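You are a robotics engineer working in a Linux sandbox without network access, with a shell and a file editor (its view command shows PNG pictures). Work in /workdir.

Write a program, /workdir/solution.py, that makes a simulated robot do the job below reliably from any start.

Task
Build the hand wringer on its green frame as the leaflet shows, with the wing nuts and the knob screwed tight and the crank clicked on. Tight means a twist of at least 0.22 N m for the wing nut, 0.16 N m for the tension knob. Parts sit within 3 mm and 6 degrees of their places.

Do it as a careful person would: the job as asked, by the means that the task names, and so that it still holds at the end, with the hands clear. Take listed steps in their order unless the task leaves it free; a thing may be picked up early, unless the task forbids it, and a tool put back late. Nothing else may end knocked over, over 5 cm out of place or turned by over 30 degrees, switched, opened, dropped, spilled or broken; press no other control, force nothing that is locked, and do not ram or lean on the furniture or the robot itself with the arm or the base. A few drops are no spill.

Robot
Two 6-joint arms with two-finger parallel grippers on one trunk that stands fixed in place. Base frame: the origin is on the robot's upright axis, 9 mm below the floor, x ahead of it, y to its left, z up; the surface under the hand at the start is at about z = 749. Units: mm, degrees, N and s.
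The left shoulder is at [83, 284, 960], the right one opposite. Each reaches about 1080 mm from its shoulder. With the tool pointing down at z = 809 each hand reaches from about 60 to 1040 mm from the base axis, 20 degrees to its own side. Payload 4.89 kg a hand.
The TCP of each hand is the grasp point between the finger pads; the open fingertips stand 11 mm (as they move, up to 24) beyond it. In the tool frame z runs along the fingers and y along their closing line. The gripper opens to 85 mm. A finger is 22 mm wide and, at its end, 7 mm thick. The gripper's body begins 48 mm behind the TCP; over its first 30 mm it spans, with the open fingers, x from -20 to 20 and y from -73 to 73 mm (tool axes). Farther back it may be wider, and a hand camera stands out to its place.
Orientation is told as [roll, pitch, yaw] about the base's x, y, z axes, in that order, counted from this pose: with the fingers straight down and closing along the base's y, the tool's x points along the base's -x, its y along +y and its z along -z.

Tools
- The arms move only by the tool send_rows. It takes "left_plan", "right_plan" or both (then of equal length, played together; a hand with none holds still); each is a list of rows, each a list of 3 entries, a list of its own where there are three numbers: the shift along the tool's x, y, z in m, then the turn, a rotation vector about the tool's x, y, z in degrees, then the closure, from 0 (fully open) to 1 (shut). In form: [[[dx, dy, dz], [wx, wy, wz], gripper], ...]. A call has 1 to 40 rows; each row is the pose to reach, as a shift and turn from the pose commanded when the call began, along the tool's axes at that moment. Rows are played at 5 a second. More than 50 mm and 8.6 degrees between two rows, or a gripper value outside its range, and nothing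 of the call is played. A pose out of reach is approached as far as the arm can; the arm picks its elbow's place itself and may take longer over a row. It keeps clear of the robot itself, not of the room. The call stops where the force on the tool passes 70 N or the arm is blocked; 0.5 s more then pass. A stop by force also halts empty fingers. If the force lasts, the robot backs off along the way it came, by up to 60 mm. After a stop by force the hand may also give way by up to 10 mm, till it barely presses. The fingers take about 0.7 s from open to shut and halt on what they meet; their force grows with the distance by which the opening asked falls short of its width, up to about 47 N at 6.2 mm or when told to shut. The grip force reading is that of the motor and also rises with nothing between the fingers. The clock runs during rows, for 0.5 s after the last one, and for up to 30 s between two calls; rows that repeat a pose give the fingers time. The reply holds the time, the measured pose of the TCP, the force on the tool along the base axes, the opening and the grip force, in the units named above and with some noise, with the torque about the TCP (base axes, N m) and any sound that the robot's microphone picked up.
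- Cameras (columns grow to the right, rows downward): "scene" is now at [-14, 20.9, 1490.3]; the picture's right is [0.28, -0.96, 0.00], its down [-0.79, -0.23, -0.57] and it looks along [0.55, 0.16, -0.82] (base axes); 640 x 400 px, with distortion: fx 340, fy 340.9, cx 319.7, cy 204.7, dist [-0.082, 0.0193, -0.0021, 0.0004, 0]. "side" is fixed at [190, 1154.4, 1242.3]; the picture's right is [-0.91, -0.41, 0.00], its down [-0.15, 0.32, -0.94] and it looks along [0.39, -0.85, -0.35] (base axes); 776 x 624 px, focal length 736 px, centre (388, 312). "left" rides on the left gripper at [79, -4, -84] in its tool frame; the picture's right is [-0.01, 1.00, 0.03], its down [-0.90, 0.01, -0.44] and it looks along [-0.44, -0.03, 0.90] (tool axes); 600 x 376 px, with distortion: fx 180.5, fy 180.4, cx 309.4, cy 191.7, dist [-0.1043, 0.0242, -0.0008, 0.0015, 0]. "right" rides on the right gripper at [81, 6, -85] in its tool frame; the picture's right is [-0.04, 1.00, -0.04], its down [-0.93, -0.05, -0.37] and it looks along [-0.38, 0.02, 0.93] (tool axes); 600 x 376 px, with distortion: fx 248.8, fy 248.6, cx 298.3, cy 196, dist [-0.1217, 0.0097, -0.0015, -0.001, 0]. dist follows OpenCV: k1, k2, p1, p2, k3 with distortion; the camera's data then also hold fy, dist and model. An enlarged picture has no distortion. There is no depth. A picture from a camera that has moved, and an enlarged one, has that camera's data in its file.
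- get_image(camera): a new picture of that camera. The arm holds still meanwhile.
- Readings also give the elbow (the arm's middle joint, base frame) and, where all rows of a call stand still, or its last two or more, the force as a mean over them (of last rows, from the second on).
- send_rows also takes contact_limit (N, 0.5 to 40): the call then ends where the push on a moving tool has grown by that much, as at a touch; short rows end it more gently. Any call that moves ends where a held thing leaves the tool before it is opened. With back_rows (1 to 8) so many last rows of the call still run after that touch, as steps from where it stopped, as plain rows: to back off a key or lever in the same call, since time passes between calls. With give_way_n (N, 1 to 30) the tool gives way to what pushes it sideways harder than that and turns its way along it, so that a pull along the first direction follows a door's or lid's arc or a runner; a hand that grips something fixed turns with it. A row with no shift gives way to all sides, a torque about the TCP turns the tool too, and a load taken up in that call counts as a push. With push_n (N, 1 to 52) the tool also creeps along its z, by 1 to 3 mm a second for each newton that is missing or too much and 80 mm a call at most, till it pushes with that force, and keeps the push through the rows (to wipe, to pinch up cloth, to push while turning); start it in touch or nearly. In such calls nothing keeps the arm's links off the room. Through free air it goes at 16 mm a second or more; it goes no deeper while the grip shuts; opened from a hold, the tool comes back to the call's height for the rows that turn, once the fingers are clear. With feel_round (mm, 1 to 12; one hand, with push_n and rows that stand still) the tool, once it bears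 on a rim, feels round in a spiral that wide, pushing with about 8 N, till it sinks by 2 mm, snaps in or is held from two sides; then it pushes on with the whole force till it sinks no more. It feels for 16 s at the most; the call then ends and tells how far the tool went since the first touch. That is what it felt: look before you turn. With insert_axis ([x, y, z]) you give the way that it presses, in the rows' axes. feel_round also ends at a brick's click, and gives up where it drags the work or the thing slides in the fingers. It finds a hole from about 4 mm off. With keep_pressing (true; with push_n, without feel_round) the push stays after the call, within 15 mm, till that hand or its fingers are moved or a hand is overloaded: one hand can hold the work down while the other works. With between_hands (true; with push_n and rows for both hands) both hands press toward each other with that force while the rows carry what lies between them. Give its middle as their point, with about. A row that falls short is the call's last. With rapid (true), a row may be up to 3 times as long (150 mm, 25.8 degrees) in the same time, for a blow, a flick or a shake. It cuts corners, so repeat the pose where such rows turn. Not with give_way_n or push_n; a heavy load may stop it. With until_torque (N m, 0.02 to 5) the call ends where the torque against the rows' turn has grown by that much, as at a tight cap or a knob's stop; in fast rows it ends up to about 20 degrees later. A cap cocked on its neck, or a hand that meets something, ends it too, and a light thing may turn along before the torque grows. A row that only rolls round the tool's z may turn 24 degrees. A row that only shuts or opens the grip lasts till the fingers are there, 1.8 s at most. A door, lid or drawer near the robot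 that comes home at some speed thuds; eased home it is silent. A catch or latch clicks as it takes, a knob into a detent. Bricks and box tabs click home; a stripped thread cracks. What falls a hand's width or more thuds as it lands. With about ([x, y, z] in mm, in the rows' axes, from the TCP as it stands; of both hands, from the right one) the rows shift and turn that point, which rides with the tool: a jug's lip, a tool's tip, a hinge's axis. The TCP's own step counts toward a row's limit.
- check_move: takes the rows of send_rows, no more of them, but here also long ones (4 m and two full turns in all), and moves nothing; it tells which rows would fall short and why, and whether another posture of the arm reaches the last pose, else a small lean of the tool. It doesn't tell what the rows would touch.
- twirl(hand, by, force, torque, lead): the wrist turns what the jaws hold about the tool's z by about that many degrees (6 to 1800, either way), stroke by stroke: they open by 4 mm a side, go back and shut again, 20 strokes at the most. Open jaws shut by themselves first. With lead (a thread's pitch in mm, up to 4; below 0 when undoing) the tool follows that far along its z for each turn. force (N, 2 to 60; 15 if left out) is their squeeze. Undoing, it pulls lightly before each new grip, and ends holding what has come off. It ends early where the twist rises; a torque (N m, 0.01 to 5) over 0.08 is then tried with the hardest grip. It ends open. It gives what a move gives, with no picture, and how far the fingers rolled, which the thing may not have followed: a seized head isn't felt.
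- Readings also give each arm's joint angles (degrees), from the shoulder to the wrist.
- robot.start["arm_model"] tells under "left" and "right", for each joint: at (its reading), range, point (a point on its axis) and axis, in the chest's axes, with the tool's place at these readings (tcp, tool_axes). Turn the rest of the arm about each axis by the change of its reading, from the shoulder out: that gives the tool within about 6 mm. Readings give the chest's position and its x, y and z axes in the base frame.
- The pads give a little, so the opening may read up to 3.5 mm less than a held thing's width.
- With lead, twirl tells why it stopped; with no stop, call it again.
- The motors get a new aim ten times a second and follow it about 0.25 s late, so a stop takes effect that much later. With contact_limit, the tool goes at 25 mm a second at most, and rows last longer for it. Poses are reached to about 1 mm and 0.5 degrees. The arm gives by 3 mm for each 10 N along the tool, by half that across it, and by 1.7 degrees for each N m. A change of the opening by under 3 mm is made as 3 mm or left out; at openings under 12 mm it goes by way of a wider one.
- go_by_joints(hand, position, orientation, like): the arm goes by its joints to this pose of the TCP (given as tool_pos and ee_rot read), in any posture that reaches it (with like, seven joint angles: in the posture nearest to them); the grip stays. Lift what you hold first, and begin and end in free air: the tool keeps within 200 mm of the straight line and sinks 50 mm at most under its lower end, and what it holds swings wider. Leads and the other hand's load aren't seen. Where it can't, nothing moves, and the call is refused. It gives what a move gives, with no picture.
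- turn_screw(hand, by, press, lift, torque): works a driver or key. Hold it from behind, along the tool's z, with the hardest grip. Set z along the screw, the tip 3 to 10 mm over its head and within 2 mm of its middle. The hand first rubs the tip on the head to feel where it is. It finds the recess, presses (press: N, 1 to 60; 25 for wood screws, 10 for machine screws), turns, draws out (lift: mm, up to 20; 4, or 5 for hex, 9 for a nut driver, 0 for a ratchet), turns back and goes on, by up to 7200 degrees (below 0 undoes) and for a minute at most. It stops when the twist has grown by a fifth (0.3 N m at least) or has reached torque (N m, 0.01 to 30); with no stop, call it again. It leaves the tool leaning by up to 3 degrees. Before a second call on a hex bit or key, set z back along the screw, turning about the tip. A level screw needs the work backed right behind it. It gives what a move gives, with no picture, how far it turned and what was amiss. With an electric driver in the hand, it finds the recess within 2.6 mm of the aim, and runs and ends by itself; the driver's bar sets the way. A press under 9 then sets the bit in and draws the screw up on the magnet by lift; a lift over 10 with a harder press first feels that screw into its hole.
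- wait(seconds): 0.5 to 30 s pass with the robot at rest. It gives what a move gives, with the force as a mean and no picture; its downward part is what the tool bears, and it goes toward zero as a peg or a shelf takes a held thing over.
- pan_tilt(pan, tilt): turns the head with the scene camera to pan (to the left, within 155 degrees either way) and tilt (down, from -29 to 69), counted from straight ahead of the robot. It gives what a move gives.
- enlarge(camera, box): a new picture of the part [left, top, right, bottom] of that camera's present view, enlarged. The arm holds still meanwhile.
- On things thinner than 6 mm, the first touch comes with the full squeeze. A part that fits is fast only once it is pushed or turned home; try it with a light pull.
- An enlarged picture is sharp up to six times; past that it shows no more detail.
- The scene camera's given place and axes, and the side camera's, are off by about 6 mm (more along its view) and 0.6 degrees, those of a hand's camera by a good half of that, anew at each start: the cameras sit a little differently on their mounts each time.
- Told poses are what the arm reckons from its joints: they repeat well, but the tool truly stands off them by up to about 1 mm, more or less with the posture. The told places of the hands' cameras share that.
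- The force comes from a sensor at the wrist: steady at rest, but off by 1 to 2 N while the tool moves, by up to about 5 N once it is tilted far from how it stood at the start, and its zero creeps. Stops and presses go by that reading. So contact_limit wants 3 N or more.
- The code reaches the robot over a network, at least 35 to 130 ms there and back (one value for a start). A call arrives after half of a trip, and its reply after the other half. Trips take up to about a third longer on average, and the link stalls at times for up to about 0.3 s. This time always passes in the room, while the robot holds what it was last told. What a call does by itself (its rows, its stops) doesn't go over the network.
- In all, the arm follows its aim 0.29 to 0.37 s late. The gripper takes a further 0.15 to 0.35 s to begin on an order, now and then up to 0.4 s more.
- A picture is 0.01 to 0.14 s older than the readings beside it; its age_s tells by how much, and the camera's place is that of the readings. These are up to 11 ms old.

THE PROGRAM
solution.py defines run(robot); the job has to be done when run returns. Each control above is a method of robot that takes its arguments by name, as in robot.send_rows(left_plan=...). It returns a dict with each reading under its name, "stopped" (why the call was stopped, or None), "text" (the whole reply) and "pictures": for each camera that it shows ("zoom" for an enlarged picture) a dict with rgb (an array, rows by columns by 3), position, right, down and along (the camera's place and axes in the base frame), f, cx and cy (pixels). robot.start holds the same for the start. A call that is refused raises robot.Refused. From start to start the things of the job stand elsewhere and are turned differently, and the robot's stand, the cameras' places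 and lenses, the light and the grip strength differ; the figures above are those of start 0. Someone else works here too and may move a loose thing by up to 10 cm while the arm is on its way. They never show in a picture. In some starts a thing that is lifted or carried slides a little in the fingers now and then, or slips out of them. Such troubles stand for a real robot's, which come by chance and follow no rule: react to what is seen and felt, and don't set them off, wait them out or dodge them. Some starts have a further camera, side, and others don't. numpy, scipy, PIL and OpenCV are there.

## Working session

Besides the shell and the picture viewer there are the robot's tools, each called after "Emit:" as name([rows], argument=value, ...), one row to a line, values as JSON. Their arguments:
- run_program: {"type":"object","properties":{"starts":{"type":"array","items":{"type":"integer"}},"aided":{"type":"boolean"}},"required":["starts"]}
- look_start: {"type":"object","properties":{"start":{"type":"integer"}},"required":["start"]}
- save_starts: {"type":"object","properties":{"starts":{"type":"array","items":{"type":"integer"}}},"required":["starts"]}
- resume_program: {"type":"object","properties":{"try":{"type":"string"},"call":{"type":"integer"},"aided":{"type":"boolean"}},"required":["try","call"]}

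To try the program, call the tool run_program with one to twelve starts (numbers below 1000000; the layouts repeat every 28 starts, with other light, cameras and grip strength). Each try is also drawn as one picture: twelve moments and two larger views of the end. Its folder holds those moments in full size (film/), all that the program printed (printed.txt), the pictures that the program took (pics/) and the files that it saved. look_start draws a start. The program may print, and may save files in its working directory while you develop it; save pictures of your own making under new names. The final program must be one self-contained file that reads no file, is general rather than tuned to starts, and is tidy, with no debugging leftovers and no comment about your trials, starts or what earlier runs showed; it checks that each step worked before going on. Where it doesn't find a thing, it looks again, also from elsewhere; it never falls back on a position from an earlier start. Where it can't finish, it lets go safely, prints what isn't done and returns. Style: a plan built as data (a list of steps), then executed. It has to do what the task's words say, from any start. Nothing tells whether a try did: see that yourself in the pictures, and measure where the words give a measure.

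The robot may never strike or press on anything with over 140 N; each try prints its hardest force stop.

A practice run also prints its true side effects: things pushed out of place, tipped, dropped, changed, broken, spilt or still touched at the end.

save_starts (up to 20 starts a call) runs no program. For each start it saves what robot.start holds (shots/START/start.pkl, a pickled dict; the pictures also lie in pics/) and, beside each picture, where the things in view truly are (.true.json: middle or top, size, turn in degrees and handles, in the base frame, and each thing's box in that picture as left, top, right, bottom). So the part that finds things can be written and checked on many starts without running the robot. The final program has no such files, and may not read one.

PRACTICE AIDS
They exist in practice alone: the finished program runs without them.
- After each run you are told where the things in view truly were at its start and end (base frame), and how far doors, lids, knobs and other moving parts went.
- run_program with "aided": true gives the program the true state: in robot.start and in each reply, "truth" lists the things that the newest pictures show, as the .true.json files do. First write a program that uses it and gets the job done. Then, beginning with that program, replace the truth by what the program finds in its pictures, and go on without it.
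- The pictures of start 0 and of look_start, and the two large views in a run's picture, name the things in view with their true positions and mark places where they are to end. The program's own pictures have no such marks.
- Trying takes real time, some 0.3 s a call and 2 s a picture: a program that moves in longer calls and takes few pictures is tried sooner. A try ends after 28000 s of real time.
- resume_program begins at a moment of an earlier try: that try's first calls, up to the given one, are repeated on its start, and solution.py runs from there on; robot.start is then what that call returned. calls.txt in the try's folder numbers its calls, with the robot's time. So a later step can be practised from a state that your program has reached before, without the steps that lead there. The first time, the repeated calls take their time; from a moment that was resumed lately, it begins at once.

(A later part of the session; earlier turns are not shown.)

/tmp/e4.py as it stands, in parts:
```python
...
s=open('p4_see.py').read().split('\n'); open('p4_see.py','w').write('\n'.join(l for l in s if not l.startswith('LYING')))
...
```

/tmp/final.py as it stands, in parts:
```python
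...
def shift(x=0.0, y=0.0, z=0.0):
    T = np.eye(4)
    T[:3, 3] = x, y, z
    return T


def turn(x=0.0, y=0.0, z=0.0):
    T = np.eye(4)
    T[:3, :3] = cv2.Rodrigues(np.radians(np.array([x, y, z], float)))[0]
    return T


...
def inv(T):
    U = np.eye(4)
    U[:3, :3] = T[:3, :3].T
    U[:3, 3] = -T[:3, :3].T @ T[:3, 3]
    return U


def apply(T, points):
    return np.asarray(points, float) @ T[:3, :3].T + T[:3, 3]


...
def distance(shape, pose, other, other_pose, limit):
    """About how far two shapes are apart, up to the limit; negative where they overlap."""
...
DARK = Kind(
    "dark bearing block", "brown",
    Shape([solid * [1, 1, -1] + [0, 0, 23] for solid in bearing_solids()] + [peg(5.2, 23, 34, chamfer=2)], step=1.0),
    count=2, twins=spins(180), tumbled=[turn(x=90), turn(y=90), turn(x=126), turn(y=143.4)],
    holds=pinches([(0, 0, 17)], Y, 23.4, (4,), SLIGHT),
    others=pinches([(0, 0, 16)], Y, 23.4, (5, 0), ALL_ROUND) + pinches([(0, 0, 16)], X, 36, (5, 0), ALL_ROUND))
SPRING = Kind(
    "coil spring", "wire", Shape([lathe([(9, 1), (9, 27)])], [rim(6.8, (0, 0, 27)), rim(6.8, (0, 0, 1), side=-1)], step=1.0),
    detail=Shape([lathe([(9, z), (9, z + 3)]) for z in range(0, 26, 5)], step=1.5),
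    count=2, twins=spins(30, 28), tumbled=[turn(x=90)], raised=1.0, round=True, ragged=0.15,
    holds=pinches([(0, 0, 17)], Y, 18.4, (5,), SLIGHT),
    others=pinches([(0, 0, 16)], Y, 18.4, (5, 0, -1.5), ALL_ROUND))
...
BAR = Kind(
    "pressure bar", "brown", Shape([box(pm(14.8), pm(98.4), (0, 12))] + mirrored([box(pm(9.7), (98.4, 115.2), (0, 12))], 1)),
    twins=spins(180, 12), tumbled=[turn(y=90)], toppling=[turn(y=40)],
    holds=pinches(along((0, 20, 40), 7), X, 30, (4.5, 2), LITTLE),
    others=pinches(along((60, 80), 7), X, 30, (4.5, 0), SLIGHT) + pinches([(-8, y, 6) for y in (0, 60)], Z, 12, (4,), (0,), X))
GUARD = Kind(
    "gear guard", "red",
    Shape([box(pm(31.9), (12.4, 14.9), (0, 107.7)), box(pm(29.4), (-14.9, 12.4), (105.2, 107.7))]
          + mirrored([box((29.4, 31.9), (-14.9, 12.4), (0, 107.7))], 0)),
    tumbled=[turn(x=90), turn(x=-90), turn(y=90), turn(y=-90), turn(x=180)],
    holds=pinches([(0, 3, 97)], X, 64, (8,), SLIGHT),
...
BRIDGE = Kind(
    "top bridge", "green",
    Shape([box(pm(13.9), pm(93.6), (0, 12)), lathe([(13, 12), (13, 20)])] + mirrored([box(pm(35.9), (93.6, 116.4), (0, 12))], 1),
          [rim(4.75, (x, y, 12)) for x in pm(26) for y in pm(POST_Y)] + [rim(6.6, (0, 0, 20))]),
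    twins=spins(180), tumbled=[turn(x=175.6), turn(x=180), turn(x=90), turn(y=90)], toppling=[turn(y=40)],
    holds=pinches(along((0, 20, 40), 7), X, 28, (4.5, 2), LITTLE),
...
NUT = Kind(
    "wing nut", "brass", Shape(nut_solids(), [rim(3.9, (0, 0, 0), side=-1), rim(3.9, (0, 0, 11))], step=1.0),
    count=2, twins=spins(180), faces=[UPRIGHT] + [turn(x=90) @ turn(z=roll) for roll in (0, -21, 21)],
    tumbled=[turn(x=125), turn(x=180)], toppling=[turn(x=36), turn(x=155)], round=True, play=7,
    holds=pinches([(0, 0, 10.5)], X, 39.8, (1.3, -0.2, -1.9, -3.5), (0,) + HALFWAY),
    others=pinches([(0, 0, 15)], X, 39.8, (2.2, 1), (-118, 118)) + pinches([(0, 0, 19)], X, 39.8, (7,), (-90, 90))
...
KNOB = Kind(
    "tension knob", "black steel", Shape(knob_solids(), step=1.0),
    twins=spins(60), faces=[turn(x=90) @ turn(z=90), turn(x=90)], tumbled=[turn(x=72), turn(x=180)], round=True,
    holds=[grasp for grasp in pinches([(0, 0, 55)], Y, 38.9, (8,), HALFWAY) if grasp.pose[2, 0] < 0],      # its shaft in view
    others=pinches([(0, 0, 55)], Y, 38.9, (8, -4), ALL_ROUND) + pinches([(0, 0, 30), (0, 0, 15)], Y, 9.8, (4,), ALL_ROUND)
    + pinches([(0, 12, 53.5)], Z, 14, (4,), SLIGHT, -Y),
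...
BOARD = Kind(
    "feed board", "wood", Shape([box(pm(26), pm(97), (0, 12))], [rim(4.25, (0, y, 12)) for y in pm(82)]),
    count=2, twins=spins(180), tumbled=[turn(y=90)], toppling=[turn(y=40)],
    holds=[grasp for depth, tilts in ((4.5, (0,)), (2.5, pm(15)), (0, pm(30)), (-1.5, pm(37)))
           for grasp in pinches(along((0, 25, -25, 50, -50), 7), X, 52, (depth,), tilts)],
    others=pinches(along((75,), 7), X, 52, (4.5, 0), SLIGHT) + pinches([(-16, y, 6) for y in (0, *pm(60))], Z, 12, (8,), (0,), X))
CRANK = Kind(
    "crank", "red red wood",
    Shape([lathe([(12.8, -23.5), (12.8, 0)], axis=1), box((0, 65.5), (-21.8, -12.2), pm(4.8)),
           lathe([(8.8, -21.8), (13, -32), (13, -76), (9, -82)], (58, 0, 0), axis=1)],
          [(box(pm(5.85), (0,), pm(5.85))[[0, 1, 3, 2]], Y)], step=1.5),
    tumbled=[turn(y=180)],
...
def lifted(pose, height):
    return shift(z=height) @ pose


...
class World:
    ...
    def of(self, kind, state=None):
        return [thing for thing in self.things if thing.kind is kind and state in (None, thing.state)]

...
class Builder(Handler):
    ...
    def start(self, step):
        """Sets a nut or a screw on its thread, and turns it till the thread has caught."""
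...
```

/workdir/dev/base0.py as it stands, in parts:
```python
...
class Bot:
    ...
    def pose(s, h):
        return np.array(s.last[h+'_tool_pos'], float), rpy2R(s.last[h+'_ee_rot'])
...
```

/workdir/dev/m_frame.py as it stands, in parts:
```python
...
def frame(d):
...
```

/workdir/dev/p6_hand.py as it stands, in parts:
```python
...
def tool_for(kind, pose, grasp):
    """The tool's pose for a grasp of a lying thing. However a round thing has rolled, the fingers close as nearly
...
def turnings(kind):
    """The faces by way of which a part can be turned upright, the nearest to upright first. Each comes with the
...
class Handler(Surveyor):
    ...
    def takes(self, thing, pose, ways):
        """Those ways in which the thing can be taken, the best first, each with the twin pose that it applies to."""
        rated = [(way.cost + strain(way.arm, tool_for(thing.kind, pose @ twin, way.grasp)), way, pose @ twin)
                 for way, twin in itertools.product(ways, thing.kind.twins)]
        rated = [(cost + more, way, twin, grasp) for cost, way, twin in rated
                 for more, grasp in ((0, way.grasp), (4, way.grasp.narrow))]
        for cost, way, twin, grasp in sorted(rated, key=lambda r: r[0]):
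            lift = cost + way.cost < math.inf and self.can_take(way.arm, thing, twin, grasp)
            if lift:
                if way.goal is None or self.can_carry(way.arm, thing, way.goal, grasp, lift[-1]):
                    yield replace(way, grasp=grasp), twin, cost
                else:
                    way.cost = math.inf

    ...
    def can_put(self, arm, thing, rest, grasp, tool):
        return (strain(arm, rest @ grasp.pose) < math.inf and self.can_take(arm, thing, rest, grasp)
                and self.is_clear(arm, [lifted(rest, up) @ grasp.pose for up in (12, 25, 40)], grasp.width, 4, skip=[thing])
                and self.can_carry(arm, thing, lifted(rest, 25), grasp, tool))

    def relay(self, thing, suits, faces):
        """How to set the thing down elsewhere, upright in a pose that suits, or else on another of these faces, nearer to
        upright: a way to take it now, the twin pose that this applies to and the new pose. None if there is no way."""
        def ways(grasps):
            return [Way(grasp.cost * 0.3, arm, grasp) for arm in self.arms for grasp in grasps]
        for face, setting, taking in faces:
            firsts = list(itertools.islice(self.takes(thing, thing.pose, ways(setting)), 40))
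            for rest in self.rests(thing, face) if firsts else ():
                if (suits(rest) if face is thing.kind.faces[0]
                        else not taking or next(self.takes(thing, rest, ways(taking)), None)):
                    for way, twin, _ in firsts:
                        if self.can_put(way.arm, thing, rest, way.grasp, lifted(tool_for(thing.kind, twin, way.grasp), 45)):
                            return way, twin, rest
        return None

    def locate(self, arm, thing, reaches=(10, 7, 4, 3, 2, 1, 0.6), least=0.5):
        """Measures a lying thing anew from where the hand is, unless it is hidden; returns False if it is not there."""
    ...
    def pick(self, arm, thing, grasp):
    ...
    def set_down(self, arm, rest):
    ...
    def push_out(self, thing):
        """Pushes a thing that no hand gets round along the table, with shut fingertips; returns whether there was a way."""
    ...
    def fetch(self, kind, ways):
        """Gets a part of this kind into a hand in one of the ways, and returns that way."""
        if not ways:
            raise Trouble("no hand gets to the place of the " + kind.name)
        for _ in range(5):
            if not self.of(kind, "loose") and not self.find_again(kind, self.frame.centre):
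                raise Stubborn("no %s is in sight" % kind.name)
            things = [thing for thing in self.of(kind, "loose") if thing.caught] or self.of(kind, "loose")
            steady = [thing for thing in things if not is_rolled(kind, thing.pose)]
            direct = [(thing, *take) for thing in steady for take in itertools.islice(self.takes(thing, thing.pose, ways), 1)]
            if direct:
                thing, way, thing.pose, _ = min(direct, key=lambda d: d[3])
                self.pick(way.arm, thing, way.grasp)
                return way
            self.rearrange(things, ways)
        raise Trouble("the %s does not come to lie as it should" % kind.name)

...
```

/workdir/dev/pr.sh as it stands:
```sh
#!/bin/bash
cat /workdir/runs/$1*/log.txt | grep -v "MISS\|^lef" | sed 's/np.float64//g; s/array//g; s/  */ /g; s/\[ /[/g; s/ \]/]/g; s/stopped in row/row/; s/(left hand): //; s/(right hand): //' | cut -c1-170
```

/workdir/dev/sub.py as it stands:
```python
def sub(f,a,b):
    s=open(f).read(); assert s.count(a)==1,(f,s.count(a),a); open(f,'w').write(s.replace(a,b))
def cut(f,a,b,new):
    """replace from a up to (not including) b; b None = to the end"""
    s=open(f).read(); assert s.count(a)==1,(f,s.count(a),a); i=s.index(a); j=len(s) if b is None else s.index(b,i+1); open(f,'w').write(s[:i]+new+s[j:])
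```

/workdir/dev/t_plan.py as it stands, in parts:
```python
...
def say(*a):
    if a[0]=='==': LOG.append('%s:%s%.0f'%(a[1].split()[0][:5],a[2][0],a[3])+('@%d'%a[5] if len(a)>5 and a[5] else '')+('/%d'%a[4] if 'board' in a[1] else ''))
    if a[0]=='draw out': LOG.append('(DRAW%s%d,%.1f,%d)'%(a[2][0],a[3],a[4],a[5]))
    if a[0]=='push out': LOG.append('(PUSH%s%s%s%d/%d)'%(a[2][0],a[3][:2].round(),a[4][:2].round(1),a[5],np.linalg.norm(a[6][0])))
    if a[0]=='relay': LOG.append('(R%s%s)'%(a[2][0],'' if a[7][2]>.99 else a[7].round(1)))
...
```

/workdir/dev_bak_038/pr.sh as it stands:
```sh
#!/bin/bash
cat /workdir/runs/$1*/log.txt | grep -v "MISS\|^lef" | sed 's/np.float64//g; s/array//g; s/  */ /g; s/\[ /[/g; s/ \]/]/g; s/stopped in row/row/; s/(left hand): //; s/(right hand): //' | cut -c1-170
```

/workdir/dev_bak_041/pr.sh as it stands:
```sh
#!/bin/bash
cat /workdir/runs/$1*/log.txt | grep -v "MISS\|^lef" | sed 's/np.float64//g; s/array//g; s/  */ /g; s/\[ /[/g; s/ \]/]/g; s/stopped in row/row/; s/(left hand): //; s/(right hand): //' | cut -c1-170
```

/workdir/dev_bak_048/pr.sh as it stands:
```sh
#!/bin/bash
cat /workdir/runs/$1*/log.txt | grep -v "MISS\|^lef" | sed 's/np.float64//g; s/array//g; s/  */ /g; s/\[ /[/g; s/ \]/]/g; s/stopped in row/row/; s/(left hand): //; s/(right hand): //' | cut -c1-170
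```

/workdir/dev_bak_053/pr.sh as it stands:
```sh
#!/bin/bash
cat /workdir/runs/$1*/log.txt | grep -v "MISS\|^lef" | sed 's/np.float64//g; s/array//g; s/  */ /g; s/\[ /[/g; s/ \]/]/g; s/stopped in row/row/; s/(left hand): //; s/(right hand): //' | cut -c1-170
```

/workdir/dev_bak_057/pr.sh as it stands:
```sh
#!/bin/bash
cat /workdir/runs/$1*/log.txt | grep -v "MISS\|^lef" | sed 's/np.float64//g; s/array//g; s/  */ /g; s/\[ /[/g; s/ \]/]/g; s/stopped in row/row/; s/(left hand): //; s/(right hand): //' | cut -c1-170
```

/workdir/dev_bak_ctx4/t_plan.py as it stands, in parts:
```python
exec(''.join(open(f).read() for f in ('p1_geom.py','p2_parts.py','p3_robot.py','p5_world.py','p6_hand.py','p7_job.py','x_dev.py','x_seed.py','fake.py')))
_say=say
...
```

```bash
cd /workdir/dev && PYTHONPATH=. python3 - <<'EOF'
from sub import *
sub('p6_hand.py','''        """Those ways in which the thing can be taken, the best first, each with the twin pose that it applies to."""''',
'''        """Those ways in which the thing can be taken, the best first, each with the twin pose that it applies to,
        its whole cost and the tool's pose once it is lifted."""''')
sub('p6_hand.py','''yield replace(way, grasp=grasp), twin, cost
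''','''yield replace(way, grasp=grasp), twin, cost, lift[-1]
''')
sub('p6_hand.py','''                    for way, twin, _ in firsts:
                        if self.can_put(way.arm, thing, rest, way.grasp, lifted(tool_for(thing.kind, twin, way.grasp), 45)):
''','''                    for way, twin, _, aloft in firsts:
                        if self.can_put(way.arm, thing, rest, way.grasp, aloft):
''')
sub('p6_hand.py','''thing, way, thing.pose, _ = min(direct, key=lambda d: d[3])''','''thing, way, thing.pose, *_ = min(direct, key=lambda d: d[3])''')
EOF
cat > x_push.py <<'EOF'

# forced test of push_out: parts are laid near the frame, then pushed out
_fetch0=Handler.fetch; _DONE={}
def _near(s,t):
    k=t.kind; P=[]
    for d in range(70,170,10):
        for sx,y,yaw in itertools.product((-1,1),(0,40,-40),(0,180) if k.shape.radius>70 else range(0,360,45)):
            r=s.frame.pose@shift(sx*d,y)@turn(z=yaw)@k.faces[0]
            if all(distance(k.shape,lifted(r,h),o.kind.shape,o.pose,6)>=6 for h in (0,30) for o in s.things if o is not t): yield r
def _fetch(s,kind,ways):
    sel=int(abs(s.robot.start['left_tool_pos'][0])*10)%2
    n=_DONE[kind]=_DONE.get(kind,0)+1
    if kind is BOARD and n>1 and s.of(BOARD,'fitted'):
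        for t in s.of(BOARD,'fixed'): t.state='loose'
    if n==1 and (kind is BOARD or kind in ((BAR,GUARD,KNOB,DARK),(BRIDGE,NUT,CRANK,SPRING))[sel]):
        t=s.of(kind,'loose')[0]; c=copy.copy(s); c.rests=lambda thing,face: itertools.islice(_near(s,thing),60)
        move=c.relay(t,lambda r:True,turnings(kind)[:1])
        if move:
            way,t.pose,rest=move; s.pick(way.arm,t,way.grasp); s.set_down(way.arm,rest); s.locate(way.arm,t)
            say('LAID',kind.name,apply(inv(s.frame.pose),t.centre))
            if kind is BOARD: t.state='fixed'
            else:
                t0=time.process_time(); ok=s.push_out(t)
                say('PUSHED',ok,kind.name,[(apply(inv(s.frame.pose),o.centre),o.pose[2,:3]) for o in s.of(kind,'loose')],time.process_time()-t0)
    return _fetch0(s,kind,ways)
Handler.fetch=_fetch
EOF
python3 strip.py /tmp/final.py; awk 'length>130' /tmp/final.py; python3 t_plan.py ../runs/037_start230/state_cal.pkl; ./build.sh $(cat PARTS) x_dev.py x_push.py
```

```text
unknown set()
unused set() set()
2530 lines; over 140: []
037_start230 [] drip:l0 pale:l4@20 pale:l2@74 grey:l1 white:l1 dark:l0@14 dark:r0@12 coil:l1 coil:r0 press:r0 gear:l0 top:l0 wing:l4 Tl0 wing:r4 Tl0 tensi:r2 Tl0 feed:l0/22 feed:l0/22 crank:r0 Wr[15.  1.  5.] Wr[15.  1.  5.] | 33 2253
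```

Emit:
run_program(starts=[347,353,354,355,356,357], aided=true)

```text
start 347: the program ran to its end; ended at 2107 s after 926 calls; force stops 0; side effects: none; picture: runs/059_start347/film.png
truly, at the start (base frame, mm): drip pan middle [479.0, 221.0, 756.0], turned 97.0 degrees; pale bearing block middle [479.0, -209.0, 756.0], turned -58.0 degrees; dark bearing block middle [495.0, 352.0, 762.0], turned 132.0 degrees; coil spring middle [685.0, 180.0, 759.0], turned -8.0 degrees; feed board middle [595.0, -114.0, 751.0], turned 7.0 degrees; pale bearing block middle [391.0, 77.0, 756.0], turned -42.0 degrees; dark bearing block middle [478.0, 34.0, 762.0], turned 115.0 degrees; coil spring middle [471.0, -307.0, 759.0], turned 14.0 degrees; feed board middle [619.0, -193.0, 751.0], turned 5.0 degrees; grey roller middle [559.0, 596.0, 776.0], turned 79.0 degrees; white roller middle [562.0, 677.0, 776.0], turned 78.0 degrees; pressure bar middle [623.0, 443.0, 751.0], turned -171.0 degrees; top bridge middle [364.0, 245.0, 755.0], turned -86.0 degrees; gear guard middle [448.0, 459.0, 799.0], turned -159.0 degrees; wing nut middle [357.0, 424.0, 754.0], turned -106.0 degrees; wing nut middle [545.0, 188.0, 753.0], turned 115.0 degrees
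truly, at the end (base frame, mm): drip pan middle [599.0, 227.0, 764.0], turned -88.0 degrees; pale bearing block middle [602.0, 123.0, 814.0], turned -88.0 degrees; dark bearing block middle [595.0, 333.0, 890.0], turned 92.0 degrees; coil spring middle [602.0, 122.0, 909.0], turned 113.0 degrees; feed board middle [538.0, 225.0, 831.0], turned 92.0 degrees; pale bearing block middle [594.0, 333.0, 814.0], turned -88.0 degrees; dark bearing block middle [603.0, 123.0, 890.0], turned 92.0 degrees; coil spring middle [594.0, 332.0, 909.0], turned 76.0 degrees; feed board middle [659.0, 229.0, 831.0], turned 92.0 degrees; grey roller middle [598.0, 225.0, 826.0], turned 2.0 degrees; white roller middle [599.0, 235.0, 872.0], turned 2.0 degrees; pressure bar middle [598.0, 227.0, 929.0], turned 92.0 degrees; top bridge middle [598.0, 227.0, 953.0], turned -88.0 degrees; gear guard middle [594.0, 361.0, 849.0], turned -88.0 degrees; wing nut middle [568.0, 331.0, 966.0], turned -62.0 degrees; wing nut middle [628.0, 123.0, 966.0], turned 88.0 degrees
Fitting the gear guard: the gear guard slipped from the fingers.
Fitting the wing nut: stopped in row 1 (left hand): the held thing left the tool; the commanded pose is now the measured one.
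The wringer is built.

start 353: the program ran to its end; ended at 1933 s after 787 calls; force stops 0; side effects: none; picture: runs/059_start353/film.png
truly, at the start (base frame, mm): drip pan middle [462.0, 112.0, 747.0], turned -92.0 degrees; pale bearing block middle [522.0, 159.0, 747.0], turned -61.0 degrees; dark bearing block middle [609.0, -74.0, 753.0], turned -107.0 degrees; coil spring middle [533.0, 111.0, 750.0], turned -159.0 degrees; feed board middle [584.0, -284.0, 742.0], turned -14.0 degrees; pale bearing block middle [363.0, -369.0, 747.0], turned -61.0 degrees; dark bearing block middle [448.0, -120.0, 753.0], turned -106.0 degrees; coil spring middle [323.0, -170.0, 750.0], turned -35.0 degrees; feed board middle [623.0, 365.0, 742.0], turned -175.0 degrees; grey roller middle [489.0, 475.0, 767.0], turned 97.0 degrees; white roller middle [469.0, 554.0, 767.0], turned 97.0 degrees; pressure bar middle [556.0, -359.0, 742.0], turned 172.0 degrees; top bridge middle [380.0, 162.0, 746.0], turned -91.0 degrees; gear guard middle [500.0, 276.0, 790.0], turned 159.0 degrees; wing nut middle [668.0, 166.0, 745.0], turned 146.0 degrees; wing nut middle [676.0, 5.0, 745.0], turned -10.0 degrees
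truly, at the end (base frame, mm): drip pan middle [590.0, 120.0, 755.0], turned 87.0 degrees; pale bearing block middle [582.0, 15.0, 805.0], turned -93.0 degrees; dark bearing block middle [594.0, 225.0, 881.0], turned -93.0 degrees; coil spring middle [594.0, 225.0, 901.0], turned -145.0 degrees; feed board middle [529.0, 123.0, 822.0], turned 87.0 degrees; pale bearing block middle [594.0, 225.0, 805.0], turned -93.0 degrees; dark bearing block middle [583.0, 15.0, 881.0], turned -93.0 degrees; coil spring middle [582.0, 16.0, 901.0], turned -52.0 degrees; feed board middle [649.0, 116.0, 822.0], turned 87.0 degrees; grey roller middle [590.0, 118.0, 817.0], turned -3.0 degrees; white roller middle [590.0, 127.0, 863.0], turned -3.0 degrees; pressure bar middle [590.0, 120.0, 921.0], turned -93.0 degrees; top bridge middle [590.0, 120.0, 944.0], turned -93.0 degrees; gear guard middle [597.0, 253.0, 840.0], turned -93.0 degrees; wing nut middle [609.0, 13.0, 957.0], turned -95.0 degrees; wing nut middle [569.0, 226.0, 957.0], turned -128.0 degrees
Fitting the wing nut: stopped in row 1 (left hand): the held thing left the tool; the commanded pose is now the measured one.
Fitting the wing nut: the wing nut is not where it was.
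The wringer is built.

start 354: the program ran to its end; ended at 1922 s after 792 calls; force stops 0; side effects: none; picture: runs/059_start354/film.png
truly, at the start (base frame, mm): drip pan middle [435.0, 230.0, 749.0], turned -84.0 degrees; pale bearing block middle [457.0, -78.0, 749.0], turned -62.0 degrees; dark bearing block middle [340.0, 44.0, 755.0], turned 95.0 degrees; coil spring middle [351.0, 444.0, 752.0], turned -160.0 degrees; feed board middle [609.0, -119.0, 744.0], turned -3.0 degrees; pale bearing block middle [364.0, -45.0, 749.0], turned 21.0 degrees; dark bearing block middle [707.0, 6.0, 755.0], turned -138.0 degrees; coil spring middle [490.0, 92.0, 752.0], turned 122.0 degrees; feed board middle [617.0, -244.0, 744.0], turned 170.0 degrees; grey roller middle [643.0, 623.0, 768.0], turned 111.0 degrees; white roller middle [605.0, 694.0, 768.0], turned 111.0 degrees; pressure bar middle [732.0, 398.0, 744.0], turned 12.0 degrees; top bridge middle [344.0, 229.0, 748.0], turned -87.0 degrees; gear guard middle [474.0, 457.0, 792.0], turned 152.0 degrees; wing nut middle [445.0, -249.0, 747.0], turned -152.0 degrees; wing nut middle [417.0, 564.0, 747.0], turned 49.0 degrees
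truly, at the end (base frame, mm): drip pan middle [563.0, 266.0, 757.0], turned 91.0 degrees; pale bearing block middle [564.0, 161.0, 807.0], turned -89.0 degrees; dark bearing block middle [565.0, 161.0, 882.0], turned -89.0 degrees; coil spring middle [565.0, 160.0, 902.0], turned 155.0 degrees; feed board middle [503.0, 265.0, 824.0], turned 91.0 degrees; pale bearing block middle [562.0, 371.0, 807.0], turned 91.0 degrees; dark bearing block middle [562.0, 371.0, 882.0], turned -89.0 degrees; coil spring middle [562.0, 371.0, 902.0], turned 140.0 degrees; feed board middle [624.0, 266.0, 824.0], turned 91.0 degrees; grey roller middle [563.0, 264.0, 819.0], turned 1.0 degrees; white roller middle [564.0, 274.0, 865.0], turned 1.0 degrees; pressure bar middle [563.0, 265.0, 922.0], turned -89.0 degrees; top bridge middle [563.0, 266.0, 946.0], turned -89.0 degrees; gear guard middle [561.0, 399.0, 842.0], turned -89.0 degrees; wing nut middle [591.0, 161.0, 959.0], turned 146.0 degrees; wing nut middle [536.0, 370.0, 959.0], turned 154.0 degrees
Fitting the drip pan: the fingers did not close on the drip pan.
The wringer is built.

start 355: the program ran to its end; ended at 460 s after 203 calls; force stops 0; side effects: none; picture: runs/059_start355/film.png
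truly, at the start (base frame, mm): drip pan middle [495.0, 187.0, 757.0], turned -104.0 degrees; pale bearing block middle [542.0, 420.0, 758.0], turned -153.0 degrees; dark bearing block middle [465.0, -196.0, 763.0], turned -71.0 degrees; coil spring middle [727.0, 78.0, 760.0], turned 123.0 degrees; feed board middle [577.0, -88.0, 752.0], turned -13.0 degrees; pale bearing block middle [766.0, 376.0, 758.0], turned -94.0 degrees; dark bearing block middle [550.0, -146.0, 763.0], turned 84.0 degrees; coil spring middle [391.0, 2.0, 760.0], turned -150.0 degrees; feed board middle [595.0, -255.0, 752.0], turned -153.0 degrees; grey roller middle [685.0, 615.0, 777.0], turned 66.0 degrees; white roller middle [708.0, 693.0, 777.0], turned 66.0 degrees; pressure bar middle [590.0, 479.0, 752.0], turned -21.0 degrees; top bridge middle [413.0, 266.0, 756.0], turned -104.0 degrees; gear guard middle [429.0, 632.0, 800.0], turned -7.0 degrees; wing nut middle [430.0, 65.0, 755.0], turned -95.0 degrees; wing nut middle [713.0, 1.0, 755.0], turned -26.0 degrees
truly, at the end (base frame, mm): drip pan middle [615.0, 248.0, 765.0], turned -95.0 degrees; pale bearing block middle [623.0, 354.0, 816.0], turned 86.0 degrees; dark bearing block middle [607.0, 145.0, 891.0], turned -94.0 degrees; coil spring middle [727.0, 78.0, 760.0], turned 123.0 degrees; feed board middle [577.0, -88.0, 752.0], turned -13.0 degrees; pale bearing block middle [607.0, 144.0, 816.0], turned -93.0 degrees; dark bearing block middle [623.0, 353.0, 891.0], turned 86.0 degrees; coil spring middle [515.0, 285.0, 760.0], turned -132.0 degrees; feed board middle [595.0, -255.0, 752.0], turned -153.0 degrees; grey roller middle [615.0, 244.0, 828.0], turned -5.0 degrees; white roller middle [616.0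, 254.0, 873.0], turned -5.0 degrees; pressure bar middle [590.0, 479.0, 752.0], turned -21.0 degrees; top bridge middle [413.0, 266.0, 756.0], turned -104.0 degrees; gear guard middle [429.0, 632.0, 800.0], turned -7.0 degrees; wing nut middle [430.0, 65.0, 755.0], turned -95.0 degrees; wing nut middle [713.0, 1.0, 755.0], turned -26.0 degrees
Fitting the coil spring: the left arm fell short.
Fitting the coil spring: the left arm fell short.
Fitting the coil spring: the left arm fell short.
Fitting the coil spring: the left arm fell short.
Fitting the coil spring: the left arm fell short.
Fitting the coil spring: the left arm fell short.
Fitting the coil spring: the left arm fell short.
Fitting the coil spring: the left arm fell short.
Fitting the coil spring: the left arm fell short.
Fitting the coil spring: the left arm fell short.
Fitting the coil spring: the left arm fell short.
Fitting the coil spring: the left arm fell short.
Fitting the coil spring: the left arm fell short.
Fitting the coil spring: the left arm fell short.
Clearing the left hand: the left arm fell short.
Not finished: coil spring, coil spring, pressure bar, gear guard, top bridge, wing nut, wing nut, tension knob, feed board, feed board, crank.

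start 356: the program ran to its end; ended at 1888 s after 832 calls; force stops 0; side effects: none; picture: runs/059_start356/film.png
truly, at the start (base frame, mm): drip pan middle [561.0, 247.0, 754.0], turned -84.0 degrees; pale bearing block middle [555.0, 560.0, 755.0], turned 143.0 degrees; dark bearing block middle [559.0, 54.0, 760.0], turned -2.0 degrees; coil spring middle [617.0, 92.0, 757.0], turned 22.0 degrees; feed board middle [791.0, -83.0, 749.0], turned 11.0 degrees; pale bearing block middle [804.0, 432.0, 755.0], turned 94.0 degrees; dark bearing block middle [683.0, 412.0, 760.0], turned 121.0 degrees; coil spring middle [807.0, 123.0, 757.0], turned -69.0 degrees; feed board middle [862.0, -215.0, 749.0], turned -86.0 degrees; grey roller middle [779.0, 614.0, 774.0], turned 103.0 degrees; white roller middle [751.0, 690.0, 774.0], turned 103.0 degrees; pressure bar middle [747.0, 534.0, 749.0], turned 2.0 degrees; top bridge middle [646.0, 235.0, 753.0], turned -82.0 degrees; gear guard middle [542.0, 432.0, 797.0], turned 29.0 degrees; wing nut middle [662.0, -9.0, 752.0], turned 52.0 degrees; wing nut middle [761.0, -176.0, 752.0], turned -78.0 degrees
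truly, at the end (base frame, mm): drip pan middle [784.0, 264.0, 762.0], turned 95.0 degrees; pale bearing block middle [774.0, 370.0, 813.0], turned 95.0 degrees; dark bearing block middle [774.0, 370.0, 888.0], turned 95.0 degrees; coil spring middle [775.0, 369.0, 908.0], turned 46.0 degrees; feed board middle [722.0, 260.0, 829.0], turned 95.0 degrees; pale bearing block middle [792.0, 161.0, 813.0], turned 95.0 degrees; dark bearing block middle [793.0, 161.0, 888.0], turned -85.0 degrees; coil spring middle [793.0, 161.0, 908.0], turned 114.0 degrees; feed board middle [844.0, 270.0, 829.0], turned -85.0 degrees; grey roller middle [782.0, 263.0, 825.0], turned 5.0 degrees; white roller middle [783.0, 272.0, 870.0], turned 5.0 degrees; pressure bar middle [784.0, 266.0, 928.0], turned -85.0 degrees; top bridge middle [783.0, 264.0, 951.0], turned -85.0 degrees; gear guard middle [771.0, 398.0, 847.0], turned -85.0 degrees; wing nut middle [818.0, 162.0, 964.0], turned 151.0 degrees; wing nut middle [748.0, 367.0, 964.0], turned 72.0 degrees
Fitting the coil spring: the coil spring slipped from the fingers.
Fitting the feed board: the feed board slipped from the fingers.
The wringer is built.

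start 357: the program ran to its end; ended at 1402 s after 578 calls; force stops 0; side effects: wj wr spring0 on the floor; picture: runs/059_start357/film.png
truly, at the start (base frame, mm): drip pan middle [560.0, 274.0, 759.0], turned -105.0 degrees; pale bearing block middle [534.0, 117.0, 760.0], turned -154.0 degrees; dark bearing block middle [628.0, 249.0, 765.0], turned 5.0 degrees; coil spring middle [593.0, -7.0, 762.0], turned -60.0 degrees; feed board middle [697.0, -157.0, 754.0], turned -7.0 degrees; pale bearing block middle [486.0, 42.0, 760.0], turned 52.0 degrees; dark bearing block middle [535.0, 466.0, 765.0], turned -154.0 degrees; coil spring middle [780.0, 282.0, 762.0], turned 122.0 degrees; feed board middle [602.0, -271.0, 754.0], turned -19.0 degrees; grey roller middle [642.0, 593.0, 779.0], turned 71.0 degrees; white roller middle [660.0, 672.0, 779.0], turned 71.0 degrees; pressure bar middle [728.0, 479.0, 754.0], turned -11.0 degrees; top bridge middle [470.0, 278.0, 758.0], turned -97.0 degrees; gear guard middle [596.0, 406.0, 802.0], turned 115.0 degrees; wing nut middle [608.0, 50.0, 757.0], turned 145.0 degrees; wing nut middle [775.0, 204.0, 757.0], turned 157.0 degrees
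truly, at the end (base frame, mm): drip pan middle [699.0, 242.0, 767.0], turned -94.0 degrees; pale bearing block middle [691.0, 138.0, 818.0], turned -94.0 degrees; dark bearing block middle [691.0, 138.0, 894.0], turned 85.0 degrees; coil spring middle [282.0, 427.0, 18.0], turned -122.0 degrees; feed board middle [697.0, -157.0, 754.0], turned -7.0 degrees; pale bearing block middle [707.0, 347.0, 818.0], turned 86.0 degrees; dark bearing block middle [706.0, 347.0, 894.0], turned -94.0 degrees; coil spring middle [705.0, 347.0, 914.0], turned -16.0 degrees; feed board middle [602.0, -271.0, 754.0], turned -19.0 degrees; grey roller middle [699.0, 239.0, 830.0], turned -4.0 degrees; white roller middle [699.0, 249.0, 876.0], turned -4.0 degrees; pressure bar middle [728.0, 479.0, 754.0], turned -11.0 degrees; top bridge middle [470.0, 278.0, 758.0], turned -97.0 degrees; gear guard middle [608.0, 409.0, 802.0], turned 104.0 degrees; wing nut middle [608.0, 50.0, 757.0], turned 145.0 degrees; wing nut middle [775.0, 204.0, 757.0], turned 157.0 degrees
Fitting the drip pan: the drip pan slipped from the fingers.
Fitting the coil spring: the coil spring slipped from the fingers.
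Fitting the coil spring: no coil spring is in sight.
Fitting the coil spring: no coil spring is in sight.
Not finished: coil spring, pressure bar, gear guard, top bridge, wing nut, wing nut, tension knob, feed board, feed board, crank.
```

```bash
cd /workdir/dev && ./pr.sh 059_start355 | awk '/^DONE/{buf=""} {buf=buf"\n"$0} END{print buf}' | grep -v "best pose\|sightings" | cut -c1-220 | head -80
```

```text
DONE dark bearing block 145 353.2 386 49
 locate coil spring left 0.62 [1.38 0.86 -0.09 -0. -0.01 0.]
 grip False 19.2 18.4 [-0.53 0.38 -0.08 0.1 0.01 0.] [-0.7 0. -0.1]
 locate coil spring left 0.75 [0.96 0.9 -0.42 0.03 0.01 -0.]
 in hand [0.7, 0.51, 0.58, 0.49, 0.7, 0.7] 0.72 [0.01 -0.22 0.24 -0.01 0.01 0. 0.11] TRUE[-2.5 -0.1 0.6]
 set down [-0.39 -0.34 -0.75 -0.06 0.11 0.05] [-1.4 -0.8 2.9]
 let go 32.9 [-0.9 -0.4 -0.1] None
 locate coil spring left 0.74 [-0.77 0.21 -0.22 0.01 -0.01 0.]
LAID coil spring [-70.77 0.21 13.78]
push out coil spring left [7.09 -5.42 -13.] [-0.79 0.61 0.] 40 (([1.99, -37.95, 0.]), -42.000000000000036)
Fitting the coil spring: the left arm fell short.
Fitting the coil spring: the left arm fell short.
Fitting the coil spring: the left arm fell short.
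Fitting the coil spring: the left arm fell short.
Fitting the coil spring: the left arm fell short.
Fitting the coil spring: the left arm fell short.
Fitting the coil spring: the left arm fell short.
Fitting the coil spring: the left arm fell short.
Fitting the coil spring: the left arm fell short.
Fitting the coil spring: the left arm fell short.
Fitting the coil spring: the left arm fell short.
Fitting the coil spring: the left arm fell short.
Fitting the coil spring: the left arm fell short.
Fitting the coil spring: the left arm fell short.
Clearing the left hand: the left arm fell short.
Not finished: coil spring, coil spring, pressure bar, gear guard, top bridge, wing nut, wing nut, tension knob, feed board, feed board, crank.
```

```bash
cd /workdir/dev && grep "LAID\|PUSHED\|push out\|SLIP" ../runs/059_start*/log.txt | cut -c1-220; ls ../runs/059_start355; wc -l p*.py
```

```text
../runs/059_start347/log.txt:LAID dark bearing block [-80.25  39.8   17.08]
../runs/059_start347/log.txt:push out dark bearing block left [ 16.38  -4.13 -17.  ] [-0.97  0.24  0.  ] 70 (array([ 29.41, -45.29,   0.  ]), -102.0)
../runs/059_start347/log.txt:PUSHED True dark bearing block [(array([-127.12, -188.59,   17.52]), array([-0., -0.,  1.])), (array([-132.11,   68.45,   17.45]), array([-0., -0.,  1.]))] 14.36
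../runs/059_start347/log.txt:LAID pressure bar [-90.78 -41.25   5.92]
../runs/059_start347/log.txt:push out pressure bar left [22.5  38.71 -6.  ] [-0.5  -0.86  0.  ] 140 (array([ 11.11, -36.34,   0.  ]), -28.000000000000007)
../runs/059_start347/log.txt:PUSHED True pressure bar [(array([-161.47,  -73.27,    5.92]), array([ 0., -0.,  1.]))] 6.38
../runs/059_start347/log.txt:LAID gear guard [70.36 -0.27 53.29]
../runs/059_start347/log.txt:PUSHED False gear guard [(array([70.36, -0.27, 53.29]), array([-0., -0.,  1.]))] 12.94
../runs/059_start347/log.txt:  SLIP 288 stopped in row 11 (left hand): the held thing left the tool; 13.2 64.0 [ 647.9  271.4 1122.1] [-20.41  42.66 324.77]
../runs/059_start347/log.txt:push out gear guard right [-11.48 -57.31 -14.91] [-0.42  0.91  0.  ] 50 (array([ 0., -0.,  0.]), 27.00000000000004)
../runs/059_start347/log.txt:LAID tension knob [-74.52  -4.46  18.16]
../runs/059_start347/log.txt:push out tension knob left [  3.43   3.29 -19.4 ] [-0.72 -0.69  0.  ] 140 (array([  0.35, -20.  ,   0.  ]), -44.0)
../runs/059_start347/log.txt:PUSHED True tension knob [(array([-115.75,  -16.32,   13.39]), array([0.24, 0.92, 0.32]))] 15.66
../runs/059_start347/log.txt:LAID feed board [-100.2    -0.44    6.07]
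../runs/059_start347/log.txt:push out feed board right [  23.2  -102.35   -6.03] [-0.86  0.5   0.  ] 100 (array([36.34, 11.11, -0.  ]), 62.0)
../runs/059_start353/log.txt:LAID coil spring [-72.25   1.01  13.47]
../runs/059_start353/log.txt:push out coil spring left [  8.27   3.37 -13.  ] [-0.93 -0.38  0.  ] 40 (array([-16.66, -34.15,   0.  ]), 108.99999999999999)
../runs/059_start353/log.txt:PUSHED True coil spring [(array([-250.5 , -303.91,   13.89]), array([-0.,  0.,  1.])), (array([-99.78, -22.75,  12.47]), array([ 0., -0.,  1.]))] 8.93
../runs/059_start353/log.txt:LAID top bridge [-89.74 -40.27  10.41]
../runs/059_start353/log.txt:push out top bridge left [ 36.14  96.7  -10.36] [-1. -0.  0.] 140 (array([ 25.43, -28.24,   0.  ]), -3.000000000000005)
../runs/059_start353/log.txt:PUSHED True top bridge [(array([-89.76, -39.63,   9.8 ]), array([-0., -0.,  1.]))] 18.44
../runs/059_start353/log.txt:LAID feed board [-99.76  -0.18   5.56]
../runs/059_start353/log.txt:push out feed board right [  23.22 -102.13   -6.  ] [-0.87  0.5   0.  ] 110 (array([ 31.87, -20.7 ,   0.  ]), 57.00000000000003)
../runs/059_start353/log.txt:LAID crank [-100.41    0.24   13.54]
../runs/059_start353/log.txt:push out crank left [-15.64  39.92 -12.99] [-0.68 -0.73  0.  ] 140 (array([ -0.35, -20.  ,   0.  ]), -46.00000000000001)
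../runs/059_start353/log.txt:PUSHED True crank [(array([-155.56,  -55.53,   12.96]), array([-0.,  0.,  1.]))] 21.8
../runs/059_start354/log.txt:LAID dark bearing block [-69.81  -0.29  17.54]
../runs/059_start354/log.txt:PUSHED False dark bearing block [(array([-69.81,  -0.29,  17.54]), array([-0.,  0.,  1.])), (array([ 139.23, -261.7 ,   17.3 ]), array([-0., -0.,  1.]))] 11.73
../runs/059_start354/log.txt:LAID pressure bar [-109.88   -0.15    5.8 ]
../runs/059_start354/log.txt:push out pressure bar left [18.48 10.74 -6.01] [-0.86 -0.5   0.  ] 40 (array([-17.14, -10.3 ,   0.  ]), 30.999999999999975)
../runs/059_start354/log.txt:PUSHED True pressure bar [(array([-154.69,  -12.32,    6.01]), array([0., 0., 1.]))] 5.38
../runs/059_start354/log.txt:LAID gear guard [-69.63   0.25  53.78]
../runs/059_start354/log.txt:PUSHED False gear guard [(array([-69.63,   0.25,  53.78]), array([0., 0., 1.]))] 13.36
../runs/059_start354/log.txt:LAID tension knob [-68.8  -38.84  18.45]
../runs/059_start354/log.txt:push out tension knob left [  5.32   9.27 -19.86] [-0.5  -0.87  0.  ] 120 (array([ -9.7 , -17.49,   0.  ]), -28.999999999999996)
../runs/059_start354/log.txt:PUSHED True tension knob [(array([ -77.07, -121.81,   18.86]), array([ 0.26,  0.97, -0.02]))] 17.0
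../runs/059_start354/log.txt:LAID feed board [-99.49  -0.35   6.26]
../runs/059_start354/log.txt:push out feed board left [  22.91 -102.07   -6.04] [-0.87  0.5   0.  ] 100 (array([ 33.24, -18.42,   0.  ]), -29.000000000000014)
../runs/059_start354/log.txt:push out feed board right [   4.72 -104.45   -6.05] [-0.77  0.64  0.  ] 90 (array([ 29.53, -23.91,   0.  ]), 50.99999999999994)
../runs/059_start355/log.txt:LAID coil spring [-70.77   0.21  13.78]
../runs/059_start355/log.txt:push out coil spring left [  7.09  -5.42 -13.  ] [-0.79  0.61  0.  ] 40 (array([  1.99, -37.95,   0.  ]), -42.000000000000036)
../runs/059_start356/log.txt:  SLIP 188 stopped in row 6 (left hand): the held thing left the tool;  0.0 18.4 [692.5 234.4 857.6] [ 75.45 142.8  100.11]
../runs/059_start356/log.txt:LAID top bridge [-89.46 -40.21  10.19]
../runs/059_start356/log.txt:push out top bridge left [ 17.32 123.8  -10.01] [-0.87 -0.5   0.  ] 80 (array([-44.23, -30.97,   0.  ]), 34.99999999999998)
../runs/059_start356/log.txt:PUSHED True top bridge [(array([-93.25, -69.91,   9.79]), array([ 0., -0.,  1.]))] 14.15
../runs/059_start356/log.txt:LAID wing nut [-69.84   0.64  10.76]
../runs/059_start356/log.txt:push out wing nut left [  8.84   1.24 -10.65] [-0.99 -0.14  0.  ] 140 (array([ 12.15, -52.62,   0.  ]), 12.99999999999998)
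../runs/059_start356/log.txt:PUSHED True wing nut [(array([-144.77, -262.24,    8.55]), array([0.02, 1.  , 0.  ])), (array([-70.03,   0.1 ,  10.94]), array([0., 0., 1.]))] 6.49
../runs/059_start356/log.txt:LAID feed board [-100.04   -0.41    5.84]
../runs/059_start356/log.txt:push out feed board left [  22.6  -102.16   -6.04] [-0.87  0.5   0.  ] 100 (array([ 34.44, -16.06,   0.  ]), -25.00000000000001)
../runs/059_start356/log.txt:push out feed board left [17.41 99.79 -6.02] [-0.64 -0.77  0.  ] 120 (array([-11.47, -16.38,   0.  ]), 54.99999999999996)
../runs/059_start356/log.txt:  SLIP 663 stopped in row 4 (left hand): the held thing left the tool;  27.6 52.0 [675.5 133.4 913.2] [ 11.17 -78.24 164.08]
../runs/059_start356/log.txt:LAID crank [-99.64  -0.3   13.22]
../runs/059_start356/log.txt:push out crank left [ 15.63  36.81 -13.  ] [-0.96 -0.27  0.  ] 120 (array([ 19.35, -50.41,   0.  ]), 20.99999999999999)
../runs/059_start356/log.txt:PUSHED True crank [(array([-167.84,  -21.03,   13.01]), array([0., 0., 1.]))] 5.93
../runs/059_start357/log.txt:  SLIP 45 stopped in row 6 (left hand): the held thing left the tool;  0.0 52.0 [642.9 289.6 929.9] [ 90.03  35.69 172.42]
../runs/059_start357/log.txt:LAID dark bearing block [80.1   0.29 17.24]
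../runs/059_start357/log.txt:PUSHED False dark bearing block [(array([80.1 ,  0.29, 17.24]), array([0., 0., 1.])), (array([-71.72,   0.98,  17.39]), array([-0., -0.,  1.]))] 13.12
../runs/059_start357/log.txt:  SLIP 339 stopped in row 12 (left hand): the held thing left the tool; 0.0 18.9 [ 661.1  207.5 1026.4] [ 68.67 213.98 264.49]
calls.txt
cases.pkl
d041_locate_drip_pan.jpg
d045_locate_drip_pan.jpg
d048_held_drip_pan.jpg
d050_held_drip_pan.jpg
d055_seated_drip_pan.jpg
d057_locate_pale_bearing_block.jpg
d061_locate_pale_bearing_block.jpg
d064_held_pale_bearing_block.jpg
d069_seated_pale_bearing_block.jpg
d071_locate_pale_bearing_block.jpg
d075_locate_pale_bearing_block.jpg
d078_held_pale_bearing_block.jpg
d083_seated_pale_bearing_block.jpg
d085_locate_grey_roller.jpg
d089_locate_grey_roller.jpg
d092_held_grey_roller.jpg
d094_held_grey_roller.jpg
d100_seated_grey_roller.jpg
d102_locate_white_roller.jpg
d106_locate_white_roller.jpg
d109_held_white_roller.jpg
d111_held_white_roller.jpg
d116_seated_white_roller.jpg
d118_locate_dark_bearing_block.jpg
d122_locate_dark_bearing_block.jpg
d125_held_dark_bearing_block.jpg
d130_seated_dark_bearing_block.jpg
d133_locate_dark_bearing_block.jpg
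d137_locate_dark_bearing_block.jpg
d140_held_dark_bearing_block.jpg
d145_seated_dark_bearing_block.jpg
d148_locate_coil_spring.jpg
d152_locate_coil_spring.jpg
d155_held_coil_spring.jpg
d161_locate_coil_spring.jpg
film
film.png
log.txt
pics
printed.txt
solution.py
state_12.pkl
state_13.pkl
state_14.pkl
state_15.pkl
state_16.pkl
state_17.pkl
state_18.pkl
state_cal.pkl
sweep.pkl
   385 p1_geom.py
   275 p2_parts.py
   204 p3_robot.py
   255 p4_see.py
   210 p5_world.py
   275 p5b_survey.py
   521 p6_hand.py
   463 p7_job.py
     7 plot.py
  2595 total
```

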